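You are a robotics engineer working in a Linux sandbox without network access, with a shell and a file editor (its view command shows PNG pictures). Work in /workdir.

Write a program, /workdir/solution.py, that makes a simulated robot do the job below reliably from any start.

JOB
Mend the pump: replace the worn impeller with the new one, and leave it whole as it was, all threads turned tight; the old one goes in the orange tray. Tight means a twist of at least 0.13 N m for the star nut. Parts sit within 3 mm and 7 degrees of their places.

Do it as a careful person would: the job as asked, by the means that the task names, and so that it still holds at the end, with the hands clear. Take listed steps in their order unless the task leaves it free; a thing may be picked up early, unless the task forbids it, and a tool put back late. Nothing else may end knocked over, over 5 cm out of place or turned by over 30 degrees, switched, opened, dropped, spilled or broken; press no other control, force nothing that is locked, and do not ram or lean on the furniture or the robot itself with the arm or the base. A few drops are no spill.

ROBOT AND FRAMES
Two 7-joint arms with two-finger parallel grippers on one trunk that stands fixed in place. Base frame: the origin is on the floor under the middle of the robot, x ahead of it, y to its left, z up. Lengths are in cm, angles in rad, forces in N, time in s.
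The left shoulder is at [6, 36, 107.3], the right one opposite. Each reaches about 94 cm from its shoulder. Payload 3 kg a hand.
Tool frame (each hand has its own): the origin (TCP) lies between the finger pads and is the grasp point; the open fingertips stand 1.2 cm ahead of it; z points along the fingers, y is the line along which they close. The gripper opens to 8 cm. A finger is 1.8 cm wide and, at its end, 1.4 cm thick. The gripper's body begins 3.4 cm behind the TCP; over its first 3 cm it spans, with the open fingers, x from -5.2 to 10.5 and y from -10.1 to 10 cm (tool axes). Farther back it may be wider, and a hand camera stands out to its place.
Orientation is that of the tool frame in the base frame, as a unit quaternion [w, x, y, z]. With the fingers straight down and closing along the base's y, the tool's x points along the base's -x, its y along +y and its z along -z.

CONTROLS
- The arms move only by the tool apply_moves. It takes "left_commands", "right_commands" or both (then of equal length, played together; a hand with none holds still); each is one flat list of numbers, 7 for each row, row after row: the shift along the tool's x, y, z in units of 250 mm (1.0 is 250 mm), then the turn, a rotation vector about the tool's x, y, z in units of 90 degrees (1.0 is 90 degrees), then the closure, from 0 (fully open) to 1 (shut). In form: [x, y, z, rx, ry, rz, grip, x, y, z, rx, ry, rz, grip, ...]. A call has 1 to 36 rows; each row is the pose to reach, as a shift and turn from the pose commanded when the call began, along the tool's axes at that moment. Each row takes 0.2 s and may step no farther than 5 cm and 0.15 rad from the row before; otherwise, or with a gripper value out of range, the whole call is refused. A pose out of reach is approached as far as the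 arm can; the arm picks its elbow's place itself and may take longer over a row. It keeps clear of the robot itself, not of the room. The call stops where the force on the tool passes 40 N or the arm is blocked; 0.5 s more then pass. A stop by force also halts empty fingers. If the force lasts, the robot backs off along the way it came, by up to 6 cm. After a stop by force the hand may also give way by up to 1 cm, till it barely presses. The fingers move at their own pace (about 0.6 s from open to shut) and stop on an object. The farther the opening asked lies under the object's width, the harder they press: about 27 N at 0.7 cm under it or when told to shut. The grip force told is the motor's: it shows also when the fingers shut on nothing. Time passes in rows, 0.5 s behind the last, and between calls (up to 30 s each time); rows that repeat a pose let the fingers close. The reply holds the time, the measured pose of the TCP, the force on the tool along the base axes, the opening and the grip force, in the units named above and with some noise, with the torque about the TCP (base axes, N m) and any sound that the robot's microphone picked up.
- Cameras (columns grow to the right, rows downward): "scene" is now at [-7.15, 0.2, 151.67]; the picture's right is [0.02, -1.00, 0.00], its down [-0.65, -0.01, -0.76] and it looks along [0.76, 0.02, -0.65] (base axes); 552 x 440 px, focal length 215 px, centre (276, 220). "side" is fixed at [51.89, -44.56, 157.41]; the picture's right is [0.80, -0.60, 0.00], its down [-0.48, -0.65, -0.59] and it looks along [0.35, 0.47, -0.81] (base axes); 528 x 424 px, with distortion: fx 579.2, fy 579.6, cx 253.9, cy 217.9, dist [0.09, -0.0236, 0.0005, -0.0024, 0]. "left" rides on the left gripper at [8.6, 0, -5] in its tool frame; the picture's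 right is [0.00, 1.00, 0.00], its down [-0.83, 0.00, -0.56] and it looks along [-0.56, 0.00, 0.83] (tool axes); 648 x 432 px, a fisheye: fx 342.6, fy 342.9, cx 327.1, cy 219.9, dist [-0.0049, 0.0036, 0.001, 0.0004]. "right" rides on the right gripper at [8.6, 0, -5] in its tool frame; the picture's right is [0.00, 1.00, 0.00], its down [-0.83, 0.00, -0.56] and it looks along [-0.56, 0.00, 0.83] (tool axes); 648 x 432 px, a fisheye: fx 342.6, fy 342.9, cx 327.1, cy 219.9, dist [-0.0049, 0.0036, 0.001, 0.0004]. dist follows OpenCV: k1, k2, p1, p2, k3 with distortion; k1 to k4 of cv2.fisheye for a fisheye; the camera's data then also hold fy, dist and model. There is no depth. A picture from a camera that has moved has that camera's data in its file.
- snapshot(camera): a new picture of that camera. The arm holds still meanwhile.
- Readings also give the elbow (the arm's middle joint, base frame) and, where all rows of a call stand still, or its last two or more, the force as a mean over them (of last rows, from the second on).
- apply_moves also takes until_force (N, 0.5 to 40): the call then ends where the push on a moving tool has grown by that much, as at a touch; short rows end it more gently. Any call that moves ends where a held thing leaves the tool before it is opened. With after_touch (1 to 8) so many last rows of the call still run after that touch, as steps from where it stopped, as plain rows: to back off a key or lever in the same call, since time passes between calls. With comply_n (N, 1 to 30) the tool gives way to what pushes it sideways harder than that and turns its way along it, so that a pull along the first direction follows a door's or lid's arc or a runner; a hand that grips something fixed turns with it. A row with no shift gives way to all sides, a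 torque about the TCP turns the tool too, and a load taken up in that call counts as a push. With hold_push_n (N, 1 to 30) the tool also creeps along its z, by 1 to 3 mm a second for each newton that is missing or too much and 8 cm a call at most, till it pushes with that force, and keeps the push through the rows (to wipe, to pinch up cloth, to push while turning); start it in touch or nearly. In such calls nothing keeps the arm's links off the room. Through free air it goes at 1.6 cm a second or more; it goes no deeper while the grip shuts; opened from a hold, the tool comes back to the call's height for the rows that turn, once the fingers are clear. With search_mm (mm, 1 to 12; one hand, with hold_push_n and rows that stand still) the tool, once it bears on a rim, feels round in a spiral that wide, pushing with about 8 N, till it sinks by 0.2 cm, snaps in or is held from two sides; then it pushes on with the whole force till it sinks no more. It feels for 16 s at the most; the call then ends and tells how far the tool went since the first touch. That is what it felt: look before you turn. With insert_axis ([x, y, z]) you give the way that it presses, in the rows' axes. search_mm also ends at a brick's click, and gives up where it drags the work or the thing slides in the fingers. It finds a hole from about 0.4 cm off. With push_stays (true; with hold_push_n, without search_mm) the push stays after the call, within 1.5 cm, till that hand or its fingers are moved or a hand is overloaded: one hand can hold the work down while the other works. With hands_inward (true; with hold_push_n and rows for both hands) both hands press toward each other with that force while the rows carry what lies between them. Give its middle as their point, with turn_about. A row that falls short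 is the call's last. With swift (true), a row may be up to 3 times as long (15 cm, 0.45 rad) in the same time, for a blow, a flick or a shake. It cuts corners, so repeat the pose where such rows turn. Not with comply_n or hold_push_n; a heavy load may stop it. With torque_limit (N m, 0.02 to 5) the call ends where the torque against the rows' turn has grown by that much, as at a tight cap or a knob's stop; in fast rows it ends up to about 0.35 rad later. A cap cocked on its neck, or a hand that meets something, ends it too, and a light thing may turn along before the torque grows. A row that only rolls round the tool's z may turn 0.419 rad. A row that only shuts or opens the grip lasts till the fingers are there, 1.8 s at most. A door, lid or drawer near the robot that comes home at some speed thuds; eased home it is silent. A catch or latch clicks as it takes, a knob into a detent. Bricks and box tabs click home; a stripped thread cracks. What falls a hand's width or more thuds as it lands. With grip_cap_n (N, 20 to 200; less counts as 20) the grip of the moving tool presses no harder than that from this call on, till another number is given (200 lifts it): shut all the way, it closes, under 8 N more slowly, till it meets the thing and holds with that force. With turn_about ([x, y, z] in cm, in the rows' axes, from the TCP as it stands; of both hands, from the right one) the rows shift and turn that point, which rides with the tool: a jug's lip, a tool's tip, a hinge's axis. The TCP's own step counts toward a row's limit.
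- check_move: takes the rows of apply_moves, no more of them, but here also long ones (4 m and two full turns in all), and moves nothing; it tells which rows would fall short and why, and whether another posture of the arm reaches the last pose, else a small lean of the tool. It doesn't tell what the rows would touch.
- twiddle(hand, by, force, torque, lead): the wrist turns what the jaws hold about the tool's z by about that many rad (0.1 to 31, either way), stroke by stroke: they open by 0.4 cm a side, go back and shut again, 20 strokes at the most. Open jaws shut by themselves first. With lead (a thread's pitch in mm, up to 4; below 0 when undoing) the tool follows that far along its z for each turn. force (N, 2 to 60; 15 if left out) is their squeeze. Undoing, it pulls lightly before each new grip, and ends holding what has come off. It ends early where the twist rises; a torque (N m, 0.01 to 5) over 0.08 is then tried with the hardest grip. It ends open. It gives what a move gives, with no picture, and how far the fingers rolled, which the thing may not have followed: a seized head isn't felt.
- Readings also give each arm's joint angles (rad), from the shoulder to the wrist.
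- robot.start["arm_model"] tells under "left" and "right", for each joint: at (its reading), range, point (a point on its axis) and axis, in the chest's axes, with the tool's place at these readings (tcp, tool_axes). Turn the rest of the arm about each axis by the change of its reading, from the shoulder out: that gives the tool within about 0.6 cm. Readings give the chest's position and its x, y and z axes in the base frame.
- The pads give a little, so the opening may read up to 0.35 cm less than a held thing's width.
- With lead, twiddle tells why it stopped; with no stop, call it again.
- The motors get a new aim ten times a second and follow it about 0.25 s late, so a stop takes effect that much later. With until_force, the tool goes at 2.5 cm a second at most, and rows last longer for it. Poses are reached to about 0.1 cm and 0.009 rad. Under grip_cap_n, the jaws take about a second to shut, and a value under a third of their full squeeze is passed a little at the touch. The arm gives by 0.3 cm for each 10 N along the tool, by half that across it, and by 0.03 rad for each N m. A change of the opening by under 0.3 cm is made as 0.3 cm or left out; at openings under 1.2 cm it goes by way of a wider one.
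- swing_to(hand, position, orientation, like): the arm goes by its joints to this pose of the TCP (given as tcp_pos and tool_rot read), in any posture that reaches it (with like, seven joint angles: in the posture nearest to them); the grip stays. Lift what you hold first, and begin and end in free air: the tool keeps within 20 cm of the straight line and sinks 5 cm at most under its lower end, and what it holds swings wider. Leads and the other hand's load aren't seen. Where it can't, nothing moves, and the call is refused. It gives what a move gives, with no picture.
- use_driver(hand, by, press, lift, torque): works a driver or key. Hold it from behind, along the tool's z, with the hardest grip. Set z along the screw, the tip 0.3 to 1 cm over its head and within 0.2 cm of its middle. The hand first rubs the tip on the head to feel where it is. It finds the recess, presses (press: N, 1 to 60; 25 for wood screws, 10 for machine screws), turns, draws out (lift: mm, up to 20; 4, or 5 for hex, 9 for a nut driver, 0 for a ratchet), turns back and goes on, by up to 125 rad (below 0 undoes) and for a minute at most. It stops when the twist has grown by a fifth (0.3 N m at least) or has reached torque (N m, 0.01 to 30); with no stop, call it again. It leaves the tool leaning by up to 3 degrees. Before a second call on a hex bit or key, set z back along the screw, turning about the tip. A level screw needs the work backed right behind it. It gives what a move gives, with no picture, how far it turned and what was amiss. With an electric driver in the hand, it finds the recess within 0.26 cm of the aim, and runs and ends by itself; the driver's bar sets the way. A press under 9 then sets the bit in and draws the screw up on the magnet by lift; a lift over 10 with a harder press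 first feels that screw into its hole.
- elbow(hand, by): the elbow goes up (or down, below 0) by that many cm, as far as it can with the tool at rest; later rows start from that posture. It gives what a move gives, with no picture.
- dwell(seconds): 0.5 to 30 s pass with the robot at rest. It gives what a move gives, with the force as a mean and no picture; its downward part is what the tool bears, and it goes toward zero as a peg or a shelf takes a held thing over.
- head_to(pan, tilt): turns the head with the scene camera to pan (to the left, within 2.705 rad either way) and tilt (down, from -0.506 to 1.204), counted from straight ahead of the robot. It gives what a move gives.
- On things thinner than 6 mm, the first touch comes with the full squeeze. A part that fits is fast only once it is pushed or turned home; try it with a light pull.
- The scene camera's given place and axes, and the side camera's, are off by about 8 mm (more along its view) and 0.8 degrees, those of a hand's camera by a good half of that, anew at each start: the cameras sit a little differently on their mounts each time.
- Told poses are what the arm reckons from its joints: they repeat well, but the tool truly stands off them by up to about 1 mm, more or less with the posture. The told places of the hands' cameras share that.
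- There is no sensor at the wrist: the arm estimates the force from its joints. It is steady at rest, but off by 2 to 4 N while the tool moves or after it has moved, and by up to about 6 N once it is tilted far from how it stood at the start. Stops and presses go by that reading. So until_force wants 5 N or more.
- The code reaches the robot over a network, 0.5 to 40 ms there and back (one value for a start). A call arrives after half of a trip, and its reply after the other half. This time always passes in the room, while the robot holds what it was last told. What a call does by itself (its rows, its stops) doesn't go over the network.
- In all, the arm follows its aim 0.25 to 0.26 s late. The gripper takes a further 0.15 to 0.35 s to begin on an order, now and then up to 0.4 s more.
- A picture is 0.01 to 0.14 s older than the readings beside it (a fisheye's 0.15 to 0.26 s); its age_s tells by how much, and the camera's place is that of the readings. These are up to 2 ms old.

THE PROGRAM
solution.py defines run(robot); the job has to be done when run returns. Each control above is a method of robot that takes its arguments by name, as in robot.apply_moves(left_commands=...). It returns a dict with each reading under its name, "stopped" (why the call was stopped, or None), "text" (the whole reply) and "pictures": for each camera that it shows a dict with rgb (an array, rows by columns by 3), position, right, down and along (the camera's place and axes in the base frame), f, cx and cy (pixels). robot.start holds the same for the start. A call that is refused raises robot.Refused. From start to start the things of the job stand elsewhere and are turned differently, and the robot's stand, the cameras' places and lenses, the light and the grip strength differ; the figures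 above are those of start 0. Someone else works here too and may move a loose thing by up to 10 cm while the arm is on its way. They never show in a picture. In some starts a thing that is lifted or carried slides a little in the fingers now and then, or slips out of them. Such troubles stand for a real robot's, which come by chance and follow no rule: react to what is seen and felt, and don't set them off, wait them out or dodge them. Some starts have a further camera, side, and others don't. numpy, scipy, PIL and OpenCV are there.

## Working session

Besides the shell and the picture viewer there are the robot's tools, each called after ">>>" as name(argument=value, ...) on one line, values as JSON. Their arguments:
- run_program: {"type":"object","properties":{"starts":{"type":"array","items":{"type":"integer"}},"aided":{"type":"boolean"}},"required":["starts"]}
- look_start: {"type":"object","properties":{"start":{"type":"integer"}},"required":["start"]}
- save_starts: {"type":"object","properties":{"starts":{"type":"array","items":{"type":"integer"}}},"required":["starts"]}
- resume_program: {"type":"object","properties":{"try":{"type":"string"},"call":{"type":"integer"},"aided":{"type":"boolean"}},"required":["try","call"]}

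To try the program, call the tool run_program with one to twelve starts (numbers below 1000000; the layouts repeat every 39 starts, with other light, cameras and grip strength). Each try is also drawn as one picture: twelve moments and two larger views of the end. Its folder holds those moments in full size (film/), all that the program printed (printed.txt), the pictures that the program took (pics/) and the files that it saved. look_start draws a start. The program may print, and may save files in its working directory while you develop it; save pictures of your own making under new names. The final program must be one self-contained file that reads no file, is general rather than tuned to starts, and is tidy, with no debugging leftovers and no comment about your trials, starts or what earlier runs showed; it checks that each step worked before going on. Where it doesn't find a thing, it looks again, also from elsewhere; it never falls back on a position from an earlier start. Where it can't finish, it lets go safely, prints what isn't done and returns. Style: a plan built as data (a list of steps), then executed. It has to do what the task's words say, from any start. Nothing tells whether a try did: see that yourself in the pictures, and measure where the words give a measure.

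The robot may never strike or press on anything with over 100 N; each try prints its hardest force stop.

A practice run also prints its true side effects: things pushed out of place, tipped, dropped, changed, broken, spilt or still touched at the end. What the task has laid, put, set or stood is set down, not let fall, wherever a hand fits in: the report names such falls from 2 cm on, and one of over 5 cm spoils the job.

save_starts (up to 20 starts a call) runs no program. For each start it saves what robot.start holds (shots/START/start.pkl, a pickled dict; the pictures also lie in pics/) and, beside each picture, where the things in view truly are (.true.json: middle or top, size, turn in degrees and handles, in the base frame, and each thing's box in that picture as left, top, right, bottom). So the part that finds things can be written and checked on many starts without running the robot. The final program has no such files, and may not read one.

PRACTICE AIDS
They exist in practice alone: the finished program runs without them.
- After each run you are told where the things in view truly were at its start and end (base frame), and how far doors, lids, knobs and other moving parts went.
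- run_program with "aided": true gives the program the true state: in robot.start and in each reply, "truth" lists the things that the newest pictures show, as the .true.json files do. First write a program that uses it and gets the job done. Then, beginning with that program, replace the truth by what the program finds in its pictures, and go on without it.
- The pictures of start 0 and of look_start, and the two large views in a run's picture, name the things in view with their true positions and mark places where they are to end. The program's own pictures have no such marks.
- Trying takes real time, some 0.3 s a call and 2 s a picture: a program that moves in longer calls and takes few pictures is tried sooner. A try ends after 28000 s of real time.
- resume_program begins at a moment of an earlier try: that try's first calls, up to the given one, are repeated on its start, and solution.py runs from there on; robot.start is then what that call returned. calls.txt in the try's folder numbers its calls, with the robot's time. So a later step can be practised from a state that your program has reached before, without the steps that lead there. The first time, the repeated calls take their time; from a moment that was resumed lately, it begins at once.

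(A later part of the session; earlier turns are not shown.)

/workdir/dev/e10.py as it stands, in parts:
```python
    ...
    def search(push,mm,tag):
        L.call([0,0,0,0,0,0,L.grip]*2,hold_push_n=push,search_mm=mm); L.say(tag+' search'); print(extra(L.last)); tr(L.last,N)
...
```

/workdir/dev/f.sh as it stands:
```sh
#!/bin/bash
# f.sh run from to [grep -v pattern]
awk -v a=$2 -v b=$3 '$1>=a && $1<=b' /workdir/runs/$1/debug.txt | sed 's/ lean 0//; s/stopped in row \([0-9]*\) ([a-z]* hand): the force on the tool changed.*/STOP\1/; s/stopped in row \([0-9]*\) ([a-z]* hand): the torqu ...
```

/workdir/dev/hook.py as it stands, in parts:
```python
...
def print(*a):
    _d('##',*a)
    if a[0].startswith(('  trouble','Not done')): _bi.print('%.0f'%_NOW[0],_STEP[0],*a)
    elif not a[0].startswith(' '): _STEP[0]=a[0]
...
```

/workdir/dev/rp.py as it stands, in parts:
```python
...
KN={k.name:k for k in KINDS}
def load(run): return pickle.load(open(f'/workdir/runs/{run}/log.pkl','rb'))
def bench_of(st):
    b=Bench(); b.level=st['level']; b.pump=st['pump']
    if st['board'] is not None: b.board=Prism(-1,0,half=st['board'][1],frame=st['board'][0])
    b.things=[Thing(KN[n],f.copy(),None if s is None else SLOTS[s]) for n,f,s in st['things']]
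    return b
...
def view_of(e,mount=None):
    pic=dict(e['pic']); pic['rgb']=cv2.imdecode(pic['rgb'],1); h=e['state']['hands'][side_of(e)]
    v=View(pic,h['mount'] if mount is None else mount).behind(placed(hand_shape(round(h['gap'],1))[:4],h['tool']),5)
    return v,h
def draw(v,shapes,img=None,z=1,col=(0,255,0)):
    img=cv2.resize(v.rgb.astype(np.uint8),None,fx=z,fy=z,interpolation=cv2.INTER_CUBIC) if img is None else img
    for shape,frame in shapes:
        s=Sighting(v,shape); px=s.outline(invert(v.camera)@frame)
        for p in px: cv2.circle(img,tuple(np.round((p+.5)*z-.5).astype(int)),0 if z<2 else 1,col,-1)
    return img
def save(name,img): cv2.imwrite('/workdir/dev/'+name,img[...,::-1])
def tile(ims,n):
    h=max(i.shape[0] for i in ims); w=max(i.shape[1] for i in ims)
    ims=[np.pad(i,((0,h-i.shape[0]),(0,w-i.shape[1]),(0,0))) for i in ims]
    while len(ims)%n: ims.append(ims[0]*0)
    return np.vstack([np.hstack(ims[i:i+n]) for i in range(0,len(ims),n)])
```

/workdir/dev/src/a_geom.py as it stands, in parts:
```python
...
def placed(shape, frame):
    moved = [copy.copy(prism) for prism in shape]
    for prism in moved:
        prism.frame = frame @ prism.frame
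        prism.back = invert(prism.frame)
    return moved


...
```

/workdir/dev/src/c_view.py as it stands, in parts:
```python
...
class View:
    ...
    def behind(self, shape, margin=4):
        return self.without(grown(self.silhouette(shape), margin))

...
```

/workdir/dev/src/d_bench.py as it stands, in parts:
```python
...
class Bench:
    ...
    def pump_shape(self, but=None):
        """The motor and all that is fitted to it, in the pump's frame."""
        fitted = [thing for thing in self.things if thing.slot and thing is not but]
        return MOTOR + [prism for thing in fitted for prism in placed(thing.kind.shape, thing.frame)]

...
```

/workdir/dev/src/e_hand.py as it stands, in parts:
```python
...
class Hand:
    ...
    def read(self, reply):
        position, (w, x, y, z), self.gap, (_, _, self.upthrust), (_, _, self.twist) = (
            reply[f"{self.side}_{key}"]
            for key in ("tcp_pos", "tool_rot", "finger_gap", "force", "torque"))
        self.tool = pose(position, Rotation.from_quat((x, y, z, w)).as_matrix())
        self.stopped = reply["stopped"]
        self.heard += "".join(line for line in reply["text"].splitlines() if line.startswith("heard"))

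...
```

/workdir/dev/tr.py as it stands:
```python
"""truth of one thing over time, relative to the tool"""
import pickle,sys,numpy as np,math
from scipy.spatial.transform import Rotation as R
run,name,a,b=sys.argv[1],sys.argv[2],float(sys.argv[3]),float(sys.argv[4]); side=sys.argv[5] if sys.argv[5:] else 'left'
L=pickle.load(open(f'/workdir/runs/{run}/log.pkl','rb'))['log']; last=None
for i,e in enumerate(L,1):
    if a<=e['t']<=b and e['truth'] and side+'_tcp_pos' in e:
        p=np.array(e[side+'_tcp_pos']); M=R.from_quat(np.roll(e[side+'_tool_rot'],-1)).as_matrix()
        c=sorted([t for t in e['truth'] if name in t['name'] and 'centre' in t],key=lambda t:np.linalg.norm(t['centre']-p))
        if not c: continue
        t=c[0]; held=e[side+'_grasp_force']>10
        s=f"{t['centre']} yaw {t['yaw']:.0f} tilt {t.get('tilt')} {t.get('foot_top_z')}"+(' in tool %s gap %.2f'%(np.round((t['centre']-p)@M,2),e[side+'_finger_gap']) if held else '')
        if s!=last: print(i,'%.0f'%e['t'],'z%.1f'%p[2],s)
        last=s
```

```bash
cd /workdir && cat runs/018_start67/printed.txt | cut -c1-150; dev/f.sh 018_start67 680 800 'xxx' 170; python3 dev/tr.py 018_start67 housing 680 800
```

```text
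517 put the worn impeller in the tray   trouble: the worn impeller does not come off
541 put the worn impeller in the tray   trouble: the fingers missed the worn impeller
567 put the worn impeller in the tray   trouble: the worn impeller does not come off
592 put the worn impeller in the tray   trouble: the fingers missed the worn impeller
616 put the worn impeller in the tray   trouble: the fingers missed the worn impeller
738 put on the housing   trouble: the housing has slipped out of the fingers
776 put on the housing   trouble: the pump does not look as it should
795 screw on star nut 1   trouble: the pump does not look as it should
830 screw on star nut 1   trouble: the pump does not look as it should
864 screw on star nut 1   trouble: the pump does not look as it should
898 screw on star nut 1   trouble: the pump does not look as it should
932 screw on star nut 1   trouble: the pump does not look as it should
967 screw on star nut 1   trouble: the pump does not look as it should
967 screw on star nut 1 Not done: screw on star nut 1; screw on star nut 2; screw on star nut 3; tighten star nut 1; tighten star nut 2; tighten star 
972 screw on star nut 1   trouble: the star nut has slipped out of the fingers
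end t=972 real=2212 cpu=92 rss=205
  682.1   297 l n3 [76.95, 0.97, 85.85] yaw 0 gap 1.57 F [-1.1, -0.1, 2.7]  
  686.6   298 l n20 [76.98, 0.93, 82.23] yaw -0 gap 1.56 F [-1.6, 0.8, 7.1] UF6 
  688.0   299 l n1 [76.97, 0.93, 82.22] yaw -0 gap 2.56 F [-0.9, 0.5, 1.6]  
  689.3   300 l n4 [76.95, 0.97, 85.89] yaw -0 gap 2.56 F [-1.7, 1.0, 1.2]  
  689.3 pic 301
  689.3     fit refit_pump [-0.028, -0.016, -0.0, -0.0] [0.77]
  689.3     fit in_its_slot [-0.01, -0.009, 0.014, -0.0] [0.81]
  689.3 ## press on the keeper
  692.5   302 l n7 [64.03, 5.24, 80.69] yaw -20 gap 2.16 F [-0.8, 1.4, 0.4]  
  693.3   303 l n1 [64.03, 5.25, 80.69] yaw -20 gap 2.16 F [-0.8, 1.4, 0.4]  
  693.3 pic 304
  693.3     things oran(81,-15) hous(76,22) worn(80,-15) keep(64,5) star(78,11) star(66,10) star(81,16)
  693.3     fit locate [-0.02, 0.015, -0.0, 0.0] [1.0]
  695.0   305 l n3 [64.12, 5.34, 80.7] yaw -20 gap 2.16 F [-1.9, 0.9, 1.4]  
  697.3   306 l n9 [64.15, 5.28, 76.7] yaw -20 gap 2.16 F [-1.2, 0.1, 1.5] UF8 
  698.5   307 l n3 [64.15, 5.27, 76.73] yaw -20 gap 2.16 F [-1.1, 0.1, 1.5]  
  699.6   308 l n1 [64.1, 5.32, 76.72] yaw -20 gap 1.27 F [-1.0, 0.6, 1.2]  
  700.8   309 l n3 [64.09, 5.34, 78.2] yaw -20 gap 1.27 F [-0.9, 0.7, 2.1]  
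  704.4   310 l n14 [76.95, 0.89, 84.94] yaw -20 gap 1.27 F [-1.6, 0.7, 1.1]  
  704.4 pic 311
  704.4     fit measure_load [-0.045, -0.014, -0.117, 0.0, -0.0, 0.0] [0.68]
  704.4     things oran(81,-15) hous(76,22) worn(80,-15) star(78,11) star(81,16) star(66,10)
  704.4     fit refit_pump [0.025, -0.036, 0.0, 0.0] [0.79]
  706.2   312 l n3 [76.96, 0.89, 84.72] yaw -20 gap 1.27 F [-1.2, -0.3, 1.5]  
  708.5   313 l n10 [76.9, 0.84, 83.68] yaw -20 gap 1.27 F [-0.3, 2.3, 1.1] UF6 STOP9
  709.8   314 l n5 [76.9, 0.84, 83.68] yaw -20 gap 1.27 F [-0.3, 2.0, 1.0] UF8 STOP4
  718.0   315 l n2 [76.79, 0.96, 83.33] yaw -20 lean 1 gap 1.27 F [3.0, 0.1, 0.2] {'hold_push_n': 6, 'search_mm': 2} stopped in row 2 (left hand): it sank and bears again
  718.0        elbow: [-0.9, -37.2, 139.19] | left joints allow a turn about the tool's z of: [4.014, -2.094] | the left tool went since the first touch: [-0.1, 0.13, -0.
  721.2   316 l n16 [76.9, 0.93, 83.17] yaw -20 gap 1.27 F [-0.5, 0.9, 3.1] UF23 STOP13
  722.8   317 l n1 [76.81, 1.05, 83.17] yaw -20 gap 2.17 F [-1.7, 0.4, 0.4]  
  724.2   318 l n4 [76.8, 1.03, 87.22] yaw -20 gap 2.17 F [-3.0, 0.3, 1.3]  
  724.2 pic 319
  724.2     fit refit_pump [-0.056, 0.048, -0.0, 0.002] [0.77]
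  724.2     fit in_its_slot [0.006, -0.0, -0.031, 0.0] [0.96]
  724.2 ## put on the housing
  727.7   320 l n10 [76.04, 21.76, 83.29] yaw -10 gap 3.89 F [-0.8, -0.5, 1.4]  
  728.4   321 l n1 [76.04, 21.75, 83.28] yaw -10 gap 3.89 F [-0.8, -0.5, 1.4]  
  728.4 pic 322
  728.4     fit locate [-0.063, 0.019, -0.0, -0.0] [0.84]
  730.3   323 l n3 [76.16, 21.77, 83.3] yaw -10 gap 3.89 F [-2.5, 0.6, -0.1]  
  732.7   324 l n9 [76.14, 21.73, 79.34] yaw -10 gap 3.89 F [-0.3, 0.5, 0.8] UF8 
  733.8   325 l n3 [76.13, 21.74, 79.33] yaw -10 gap 3.89 F [-0.1, 0.1, 0.8]  
  735.0   326 l n1 [76.14, 21.74, 79.31] yaw -10 gap 2.88 F [-1.3, -0.3, 2.4]  
  736.1   327 l n3 [76.13, 21.76, 80.83] yaw -10 gap 2.88 F [0.4, 1.2, -1.1]  
  737.9   328 l n18 [76.17, 21.79, 86.89] yaw -10 gap 0.0 F [0.0, 2.0, 1.0]  stopped in row 4 (left hand): the held thing left the tool; the commanded pose is now the mea
  737.9 ##   trouble: the housing has slipped out of the fingers
  740.8   329 l n12 [72.02, 1.04, 106.06] yaw -0 gap 7.95 F [-0.2, 0.6, 0.1]  
  741.6   330 l n1 [72.02, 1.04, 106.07] yaw -0 gap 7.95 F [-0.2, 0.6, 0.1]  
  741.6 pic 331
  741.6     things oran(81,-15) hous(78,22) worn(80,-15) star(78,11) star(81,16) star(66,10)
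  745.4   332 l n12 [77.76, 21.59, 83.22] yaw -10 gap 3.83 F [-1.5, 1.2, 0.3]  
  746.1   333 l n1 [77.75, 21.59, 83.23] yaw -10 gap 3.83 F [-1.5, 1.2, 0.4]  
  746.1 pic 334
  746.1     fit locate [-0.012, -0.05, -0.0, 0.001] [0.6]
  748.0   335 l n3 [77.75, 21.44, 83.32] yaw -10 gap 3.83 F [-1.7, 1.3, -0.2]  
  750.4   336 l n9 [77.77, 21.67, 79.26] yaw -10 gap 3.83 F [0.0, 1.8, 2.1] UF8 
  751.5   337 l n3 [77.76, 21.53, 79.33] yaw -10 gap 3.83 F [0.1, 0.7, 2.4]  
  752.7   338 l n1 [77.76, 21.52, 79.32] yaw -10 gap 2.85 F [-0.8, 0.7, 2.6]  
  753.8   339 l n3 [77.68, 21.53, 80.82] yaw -10 gap 2.85 F [-2.1, -0.2, 0.3]  
  758.6   340 l n18 [77.01, 0.82, 88.37] yaw -22 gap 2.85 F [0.8, 1.8, 0.5]  
  758.6 pic 341
  758.6     fit measure_load [-0.021, -0.055, -0.015, 0.001, -0.0, 0.004] [0.58]
  758.6     things oran(81,-15) worn(80,-15) star(78,11) star(81,16) star(66,10)
  758.6     fit refit_pump [0.042, 0.017, -0.0, 0.003] [0.7]
  760.6   342 l n3 [77.0, 0.97, 88.5] yaw -22 gap 2.85 F [-1.1, 1.2, 1.7]  
  762.9   343 l n20 [76.97, 0.96, 87.47] yaw -22 gap 2.85 F [-0.8, 0.5, 2.4] UF6 STOP9
  764.3   344 l n20 [76.96, 0.96, 87.47] yaw -22 gap 2.85 F [-0.3, 0.7, 1.9] UF8 STOP5
  773.2   345 l n2 [76.97, 1.49, 84.11] yaw -24 lean 1 gap 2.85 F [0.2, 1.4, 2.0] {'hold_push_n': 6, 'search_mm': 2} stopped in row 2 (left hand): it sank and bears again
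  773.2        7] | right_elbow: [-0.9, -37.2, 139.19] | left joints allow a turn about the tool's z of: [3.84, -2.269] | the left tool went since the first touch: [0.01,
  774.2   346 l n1 [76.97, 1.49, 84.1] yaw -24 lean 1 gap 3.85 F [-0.6, 1.7, 1.7]  
  775.5   347 l n4 [76.97, 1.51, 88.06] yaw -24 lean 1 gap 3.85 F [-0.5, 0.8, -1.1]  
  775.5 pic 348
  775.5     fit refit_pump [-0.054, 0.096, 0.0, -0.001] [0.4]
  775.5 ##   trouble: the pump does not look as it should
  778.8   349 l n9 [72.09, 1.0, 106.04] yaw 0 gap 7.98 F [-1.6, -0.3, 1.6]  
  779.5   350 l n1 [72.09, 1.0, 106.02] yaw 0 gap 7.98 F [-1.6, -0.2, 1.6]  
  779.5 pic 351
  779.5 ## screw on star nut 1
  783.1   352 l n12 [77.62, 11.38, 80.7] yaw -60 gap 2.88 F [-1.6, 1.2, -0.1]  
  783.8   353 l n1 [77.62, 11.38, 80.71] yaw -60 gap 2.88 F [-1.7, 1.2, -0.1]  
  783.8 pic 354
  783.8     fit locate [-0.079, -0.074, 0.0, 0.0] [0.53]
  785.8   355 l n3 [77.49, 11.3, 80.55] yaw -60 gap 2.88 F [-1.2, 0.7, 0.5]  
  788.0   356 l n8 [77.5, 11.27, 76.59] yaw -60 gap 2.88 F [-0.6, 0.4, 0.7] UF8 
  789.1   357 l n3 [77.5, 11.28, 76.6] yaw -60 lean 1 gap 2.88 F [-0.8, 0.8, -0.5]  
  790.2   358 l n1 [77.49, 11.28, 76.59] yaw -60 lean 1 gap 1.99 F [-1.0, 0.7, -0.3]  
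  791.4   359 l n3 [77.4, 11.29, 78.12] yaw -60 lean 1 gap 1.99 F [-1.3, 1.4, 1.2]  
  795.4   360 l n16 [74.66, -2.62, 85.7] yaw -100 gap 1.99 F [-2.6, 1.3, 2.4]  
  795.4 pic 361
  795.4     fit measure_load [-0.03, -0.033, -0.041, 0.0, 0.001, 0.0] [0.65]
  795.4     things oran(81,-15) worn(80,-15) star(81,16) star(66,10)
  795.4     fit refit_pump [-0.098, 0.181, -0.0, -0.009] [0.26]
  795.4 ##   trouble: the pump does not look as it should
297 682 z85.8 [75.7, 21.8, 77.4] yaw -90 tilt 0 [75.1, 79.8] in tool [ 1.21 20.8   8.53] gap 1.57
298 687 z82.2 [75.7, 21.8, 77.4] yaw -90 tilt 0 [75.1, 79.8] in tool [ 1.41 20.83  4.96] gap 1.56
299 688 z82.2 [75.7, 21.8, 77.4] yaw -90 tilt 0 [75.1, 79.8]
308 700 z76.7 [75.7, 21.8, 77.4] yaw -90 tilt 0 [75.1, 79.8] in tool [-5.29 19.45 -0.59] gap 1.27
309 701 z78.2 [75.7, 21.8, 77.4] yaw -90 tilt 0 [75.1, 79.8] in tool [-5.31 19.43  0.89] gap 1.27
310 704 z84.9 [75.7, 21.8, 77.4] yaw -90 tilt 0 [75.1, 79.8] in tool [ 8.31 19.2   7.61] gap 1.27
312 706 z84.7 [75.7, 21.8, 77.4] yaw -90 tilt 0 [75.1, 79.8] in tool [ 8.32 19.2   7.39] gap 1.27
313 708 z83.7 [75.7, 21.8, 77.4] yaw -90 tilt 0 [75.1, 79.8] in tool [ 8.28 19.27  6.35] gap 1.27
315 718 z83.3 [75.7, 21.8, 77.4] yaw -90 tilt 0 [75.1, 79.8] in tool [ 8.31 19.13  5.95] gap 1.27
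316 721 z83.2 [75.7, 21.8, 77.4] yaw -90 tilt 0 [75.1, 79.8] in tool [ 8.38 19.14  5.79] gap 1.27
317 723 z83.2 [75.7, 21.8, 77.4] yaw -90 tilt 0 [75.1, 79.8]
326 735 z79.3 [75.7, 21.7, 77.5] yaw -90 tilt 0 [75.1, 79.8] in tool [ 0.43 -0.12  1.81] gap 2.88
327 736 z80.8 [75.7, 21.8, 79.0] yaw -90 tilt 0 [76.6, 81.3] in tool [ 0.43 -0.03  1.83] gap 2.88
328 738 z86.9 [77.3, 21.6, 77.4] yaw -83 tilt 0 [75.1, 79.8] in tool [-1.16  0.02  9.49] gap 0.00
329 741 z106.1 [77.3, 21.6, 77.4] yaw -83 tilt 0 [75.1, 79.8]
338 753 z79.3 [77.3, 21.5, 77.5] yaw -84 tilt 0 [75.1, 79.8] in tool [ 0.44 -0.1   1.82] gap 2.85
339 754 z80.8 [77.2, 21.5, 79.0] yaw -84 tilt 0 [76.6, 81.3] in tool [ 0.46 -0.11  1.82] gap 2.85
340 759 z88.4 [76.5, 0.9, 86.5] yaw -95 tilt 0 [84.2, 88.9] in tool [ 0.49 -0.12  1.87] gap 2.85
342 761 z88.5 [76.5, 1.0, 86.7] yaw -95 tilt 0 [84.3, 89.0] in tool [ 0.47 -0.15  1.8 ] gap 2.85
343 763 z87.5 [76.5, 1.0, 85.7] yaw -95 tilt 0 [83.3, 88.0] in tool [ 0.44 -0.13  1.77] gap 2.85
345 773 z84.1 [76.5, 1.5, 82.2] yaw -97 tilt 2 [79.7, 84.8] in tool [ 0.45 -0.14  1.91] gap 2.85
346 774 z84.1 [76.5, 1.5, 82.2] yaw -97 tilt 1 [79.8, 84.7]
358 790 z76.6 [76.5, 1.5, 82.2] yaw -97 tilt 1 [79.8, 84.7] in tool [-8.03 -5.73 -5.55] gap 1.99
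359 791 z78.1 [76.5, 1.5, 82.2] yaw -97 tilt 1 [79.8, 84.7] in tool [-8.07 -5.66 -4.02] gap 1.99
360 795 z85.7 [76.5, 1.5, 82.2] yaw -97 tilt 1 [79.8, 84.7] in tool [4.4  1.09 3.47] gap 1.99
```

```bash
cd /workdir && python3 dev/t18.py 016 017 018 | grep SLIP | cut -c1-220; grep -h "slipped\|slid" runs/01[678]_*/debug.txt
```

```text
016_start1 529 put on the new impel SLIP new impeller [67.6, -1.9, 77.6] 120.0 -> [67.6, -1.8, 76.1] 116.0 tilt 0 tcp [67.59, -1.56, 87.03]
016_start1 573 press on the keeper SLIP impeller keeper [64.8, 21.1, 77.4] -85.0 -> [64.8, 21.1, 75.8] -85.0 tilt 0 tcp [64.59, 21.1, 82.64]
018_start41 422 take off star nut 3 SLIP star nut [81.3, 11.0, 85.3] -27.0 -> [81.7, 21.4, 75.8] -79.0 tilt 0 tcp [81.85, 21.35, 79.49]
018_start57 172 take off star nut 1 SLIP star nut [74.5, -2.5, 85.3] -31.0 -> [75.1, 10.4, 75.8] 15.0 tilt 0 tcp [75.27, 12.54, 86.02]
018_start67 738 put on the housing SLIP pump housing [75.7, 21.8, 79.0] -90.0 -> [77.3, 21.6, 77.4] -83.0 tilt 0 tcp [76.17, 21.79, 86.89]
018_start67 972 screw on star nut 1 SLIP star nut [74.5, -2.6, 85.0] -23.0 -> [76.0, 9.9, 75.8] 5.0 tilt 0 tcp [76.05, 11.38, 85.47]
  529.2 ##   trouble: the new impeller has slipped out of the fingers
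  572.8 ##   trouble: the keeper has slipped out of the fingers
  536.8 ##   trouble: the keeper has slipped out of the fingers
  550.2 ##   trouble: the keeper has slid in the fingers
  586.3 ##   trouble: the keeper has slid in the fingers
  773.3 ##   trouble: the star nut has slid in the fingers
  929.2 ##   trouble: the star nut has slid in the fingers
  963.9 ##   trouble: the star nut has slid in the fingers
 1176.8 ##   trouble: the star nut has slipped out of the fingers
  421.6 ##   trouble: the star nut has slipped out of the fingers
  172.4 ##   trouble: the star nut has slipped out of the fingers
  737.9 ##   trouble: the housing has slipped out of the fingers
  971.5 ##   trouble: the star nut has slipped out of the fingers
```

```bash
cd /workdir && ls dev; cat > dev/t23.py <<'E'
# insert acceptance stats, and housing locate/measure shares
import re,glob,sys
for f in sorted(sum((glob.glob(f'/workdir/runs/{p}_*/debug.txt') for p in sys.argv[1:]),[])):
    L=open(f).read().split('\n'); out=[]; step=''
    for i,l in enumerate(L):
        m=re.search(r'## (\S.*)',l)
        if m: step=m.group(1)
        if 'housing' in step and re.search('fit (locate|measure_load)',l): out.append(l.split()[2][0]+l.split()[-1].strip('[]'))
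    print(f.split('/')[-2],*out)
    for i,l in enumerate(L):
        m=re.search(r'## (\S.*)',l)
        if m: step=m.group(1)
        m=re.search(r'since the first touch: (\[.*?\])',l)
        if m: print('      ',step,m.group(1))
E
python3 dev/t23.py 017 018
```

```text
build.sh
cal.pkl
dims.py
e1.py
e10.py
e11.py
e2.py
e3.py
e4.py
e4b.py
e5.py
e6.py
e7.py
e9.py
ed.py
f.sh
handview.py
hook.py
layouts.pkl
lib.py
mont.py
o.png
recs.py
rp.py
src
src_017
src_old
summ.py
t1.py
t10.py
t11.py
t12.py
t13.py
t14.py
t15.py
t16.py
t17.py
t18.py
t19.py
t2.py
t20.py
t21.py
t22.py
t3.py
t4.py
t5.py
t6.py
t7.py
t8.py
t9.py
tints.pkl
tq.py
tq2.py
tr.py
v.png
v2.png
vt.py
017_start39 m0.79 l0.79 l0.81 m0.82
       screw on star nut 1 [0.04, 0.06, -0.24]
017_start41 m0.83 l0.82 l0.88 m0.86
017_start42 m0.87 l0.85 l0.88 m0.87
       press on the keeper [-0.09, -0.03, -0.29]
       screw on star nut 2 [-0.23, 0.02, -0.32]
017_start44 m0.86 l0.83 l0.84 m0.85
017_start46 m0.84 l0.85 l0.9 m0.84
017_start49 m0.82 l0.82 l0.86 m0.79
       screw on star nut 1 [-0.05, -0.05, -0.26]
017_start51 m0.83 l0.84 l0.83 m0.81
017_start56 m0.83 l0.87
017_start57 m0.84 l0.47 l0.44 m0.42 m0.86 m0.86 m0.84 m0.87 l0.42 l0.42 m0.52
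       press on the keeper [0.2, -0.03, -0.38]
       put on the housing [0.07, 0.06, -3.48]
       put on the housing [-0.16, -0.01, -3.52]
       put on the housing [-0.15, 0.0, -3.5]
       put on the housing [-0.07, 0.0, -3.46]
017_start64 m0.82 l0.85 l0.85 m0.82
018_start41 m0.84 l0.86 l0.87 m0.84
018_start42 m0.88 l0.81 l0.87 m0.87
       screw on star nut 1 [-0.26, 0.08, -0.18]
018_start46 m0.83 l0.84 l0.88 m0.85
       press on the keeper [-0.13, -0.01, -0.32]
018_start50 m0.86 l0.88 l0.86 m0.85
       screw on star nut 1 [-0.06, 0.07, -0.28]
       screw on star nut 2 [-0.14, 0.04, -0.25]
       screw on star nut 3 [0.07, 0.06, -0.38]
018_start51 m0.8 l0.82 l0.85 m0.79
       press on the keeper [-0.14, 0.05, -0.34]
018_start56 m0.82 l0.86 l0.9 m0.87
018_start57 m0.83 l0.85 l0.86 m0.87
018_start60 m0.83 l0.8 l0.87 m0.83
018_start62 m0.82 l0.83 l0.85 m0.82
       press on the keeper [-0.1, 0.02, 0.06]
018_start67 m0.82 l0.84 l0.84 l0.6 m0.58
       press on the keeper [-0.1, 0.13, -0.34]
       put on the housing [0.01, 0.55, -3.4]
```

```bash
cd /workdir && python3 dev/t18.py 016 017 018 | grep move | cut -c1-170 | head -30; grep -h "fit refit_pump" runs/018_start{41,42,46,50,51,56,57,60,62}/debug.txt | awk '{print $NF}' | tr -d '[]' | sort -n | awk '{a[NR]=$1} END{print a[1],a[2],a[3],a[int(NR*.02)],a[int(NR*.1)],a[int(NR*.5)],NR}'; grep -h "fit in_its_slot" runs/018_start{41,42,46,50,51,56,57,60,62}/debug.txt | awk '{print $NF}' | tr -d '[]' | sort -n | head -12 | tr '\n' ' '; grep -h "fit locate" runs/018_start{41,42,46,50,51,56,57,60,62}/debug.txt | awk '{print $NF}' | tr -d '[]' | sort -n | head -32 | tr '\n' ' '
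```

```text
016_start0 23 find the loose thing move new impeller [79.4, 12.8, 76.1] -102.0 -> [79.2, 14.3, 76.1] -102.0 tilt 1 tcp 
016_start0 27 find the loose thing move new impeller [79.2, 14.3, 76.1] -102.0 -> [78.3, 20.1, 76.1] -94.0 tilt 0 tcp 
016_start1 899 screw on star nut 3 move star nut [74.5, 19.5, 83.2] -138.0 -> [74.9, 19.3, 83.5] -138.0 tilt 3 tcp 
018_start51 755 screw on star nut 2 move star nut [79.7, 25.5, 75.8] 150.0 -> [84.7, 31.4, 75.8] 161.0 tilt 1 tcp 
018_start51 756 screw on star nut 2 move star nut [84.7, 31.4, 75.8] 161.0 -> [85.1, 31.7, 75.8] 146.0 tilt 0 tcp 
018_start56 561 press on the keeper move impeller keeper [69.7, 15.4, 75.8] -91.0 -> [74.7, 19.5, 75.8] -111.0 tilt 0 tcp 
0.43 0.55 0.57 0.61 0.68 0.75 338
0.31 0.36 0.36 0.46 0.48 0.48 0.49 0.5 0.5 0.5 0.51 0.51 0.1 0.34 0.37 0.37 0.37 0.39 0.4 0.42 0.44 0.51 0.52 0.52 0.54 0.55 0.56 0.57 0.57 0.58 0.58 0.58 0.58 0.58 0.59 0.59 0.61 0.61 0.61 0.61 0.61 0.62 0.63 0.63 
```

```bash
cd /workdir && python3 - <<'E'
import re,glob
for f in sorted(glob.glob('runs/018_*/debug.txt')):
    if '67' in f: continue
    step='';pic='';mv=''
    for l in open(f):
        m=re.search(r'## (\S.*)',l)
        if m: step=m.group(1)
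        if ' pic ' in l: pic=l.split()[-1]
        if ' yaw ' in l: mv=re.search(r'yaw \S+ lean \S+',l).group(0)
        m=re.search(r'fit (\w+) (\[.*\]) \[(\S+)\]$',l)
        if m and m.group(1) in('refit_pump','locate','in_its_slot','measure_load') and float(m.group(3))<{'refit_pump':.6,'locate':.52,'in_its_slot':.5,'measure_load':.5}[m.group(1)]: print(f[5:16],pic,step,mv,*m.groups())
E
```

```text
018_start41 199 put the worn impeller in the tray yaw -30 lean 22 locate [0.052, 0.004, -0.0, 0.025] 0.34
018_start42 204 put the worn impeller in the tray yaw -20 lean 22 locate [-0.155, -0.153, -0.0, 0.04] 0.4
018_start42 443 screw on star nut 3 yaw 18 lean 27 in_its_slot [0.011, -0.043, 0.195, 0.0] 0.31
018_start46 203 put the worn impeller in the tray yaw -40 lean 22 locate [-0.08, 0.098, 0.0, -0.008] 0.42
018_start50 215 put the worn impeller in the tray yaw 150 lean 43 locate [-0.17, -0.106, -0.0, -0.021] 0.37
018_start50 217 put the worn impeller in the tray yaw 140 lean 33 locate [-0.074, -0.115, 0.0, -0.022] 0.44
018_start50 280 screw on star nut 1 yaw -100 lean 0 measure_load [0.017, 0.009, 0.028, 0.0, 0.0, 0.0] 0.49
018_start50 517 tighten star nut 3 yaw 0 lean 11 refit_pump [0.047, 0.056, 0.0, 0.003] 0.58
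018_start51 354 screw on star nut 3 yaw -10 lean 22 locate [-0.04, -0.029, 0.0, 0.0] 0.51
018_start51 361 screw on star nut 3 yaw -10 lean 22 refit_pump [0.059, 0.059, -0.0, 0.005] 0.43
018_start51 367 screw on star nut 3 yaw -10 lean 22 refit_pump [-0.024, -0.008, -0.0, 0.0] 0.59
018_start56 204 put the worn impeller in the tray yaw -20 lean 33 locate [-0.078, 0.049, -0.0, -0.009] 0.37
018_start56 227 press on the keeper yaw -10 lean 11 locate [-0.015, 0.509, -0.0, -0.0] 0.1
018_start56 422 screw on star nut 3 yaw 18 lean 27 refit_pump [-0.031, 0.045, 0.0, 0.003] 0.55
018_start56 422 screw on star nut 3 yaw 18 lean 27 in_its_slot [0.02, -0.054, 0.211, -0.0] 0.36
018_start56 463 screw on star nut 3 yaw -6 lean 27 in_its_slot [0.0, 0.01, -0.019, -0.0] 0.46
018_start60 429 screw on star nut 3 yaw 0 lean 27 in_its_slot [-0.002, -0.002, -0.021, -0.0] 0.49
018_start60 489 tighten star nut 3 yaw -6 lean 27 in_its_slot [-0.002, 0.002, -0.009, -0.0] 0.48
018_start62 202 put the worn impeller in the tray yaw -10 lean 33 locate [-0.144, 0.096, 0.0, -0.041] 0.39
018_start62 204 put the worn impeller in the tray yaw -10 lean 34 locate [-0.084, 0.045, -0.0, -0.0] 0.37
018_start62 365 screw on star nut 3 yaw -10 lean 11 refit_pump [0.037, 0.042, -0.0, 0.0] 0.57
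018_start62 410 screw on star nut 3 yaw 18 lean 22 in_its_slot [-0.003, 0.007, -0.06, -0.0] 0.48
018_start62 459 tighten star nut 3 yaw 18 lean 22 in_its_slot [-0.002, 0.004, -0.019, -0.0] 0.36
```

```bash
cd /workdir && python3 - <<'E'
exec(open('dev/rp.py').read())
ims=[]
for run,n in (('018_start51',361),('018_start56',422),('018_start62',459),('018_start42',443)):
    e=load(run)['log'][n-1]; v,h=view_of(e); b=bench_of(e['state'])
    if h['load']: v=v.behind(placed(KN[h['load'][0]].shape,h['tool']@h['load'][1]),8)
    im=draw(v,[(b.pump_shape(),b.pump)],z=2); ims.append(im[100:800,200:1100])
save('o.png',tile(ims,2))
E
```

```text
(no output)
```

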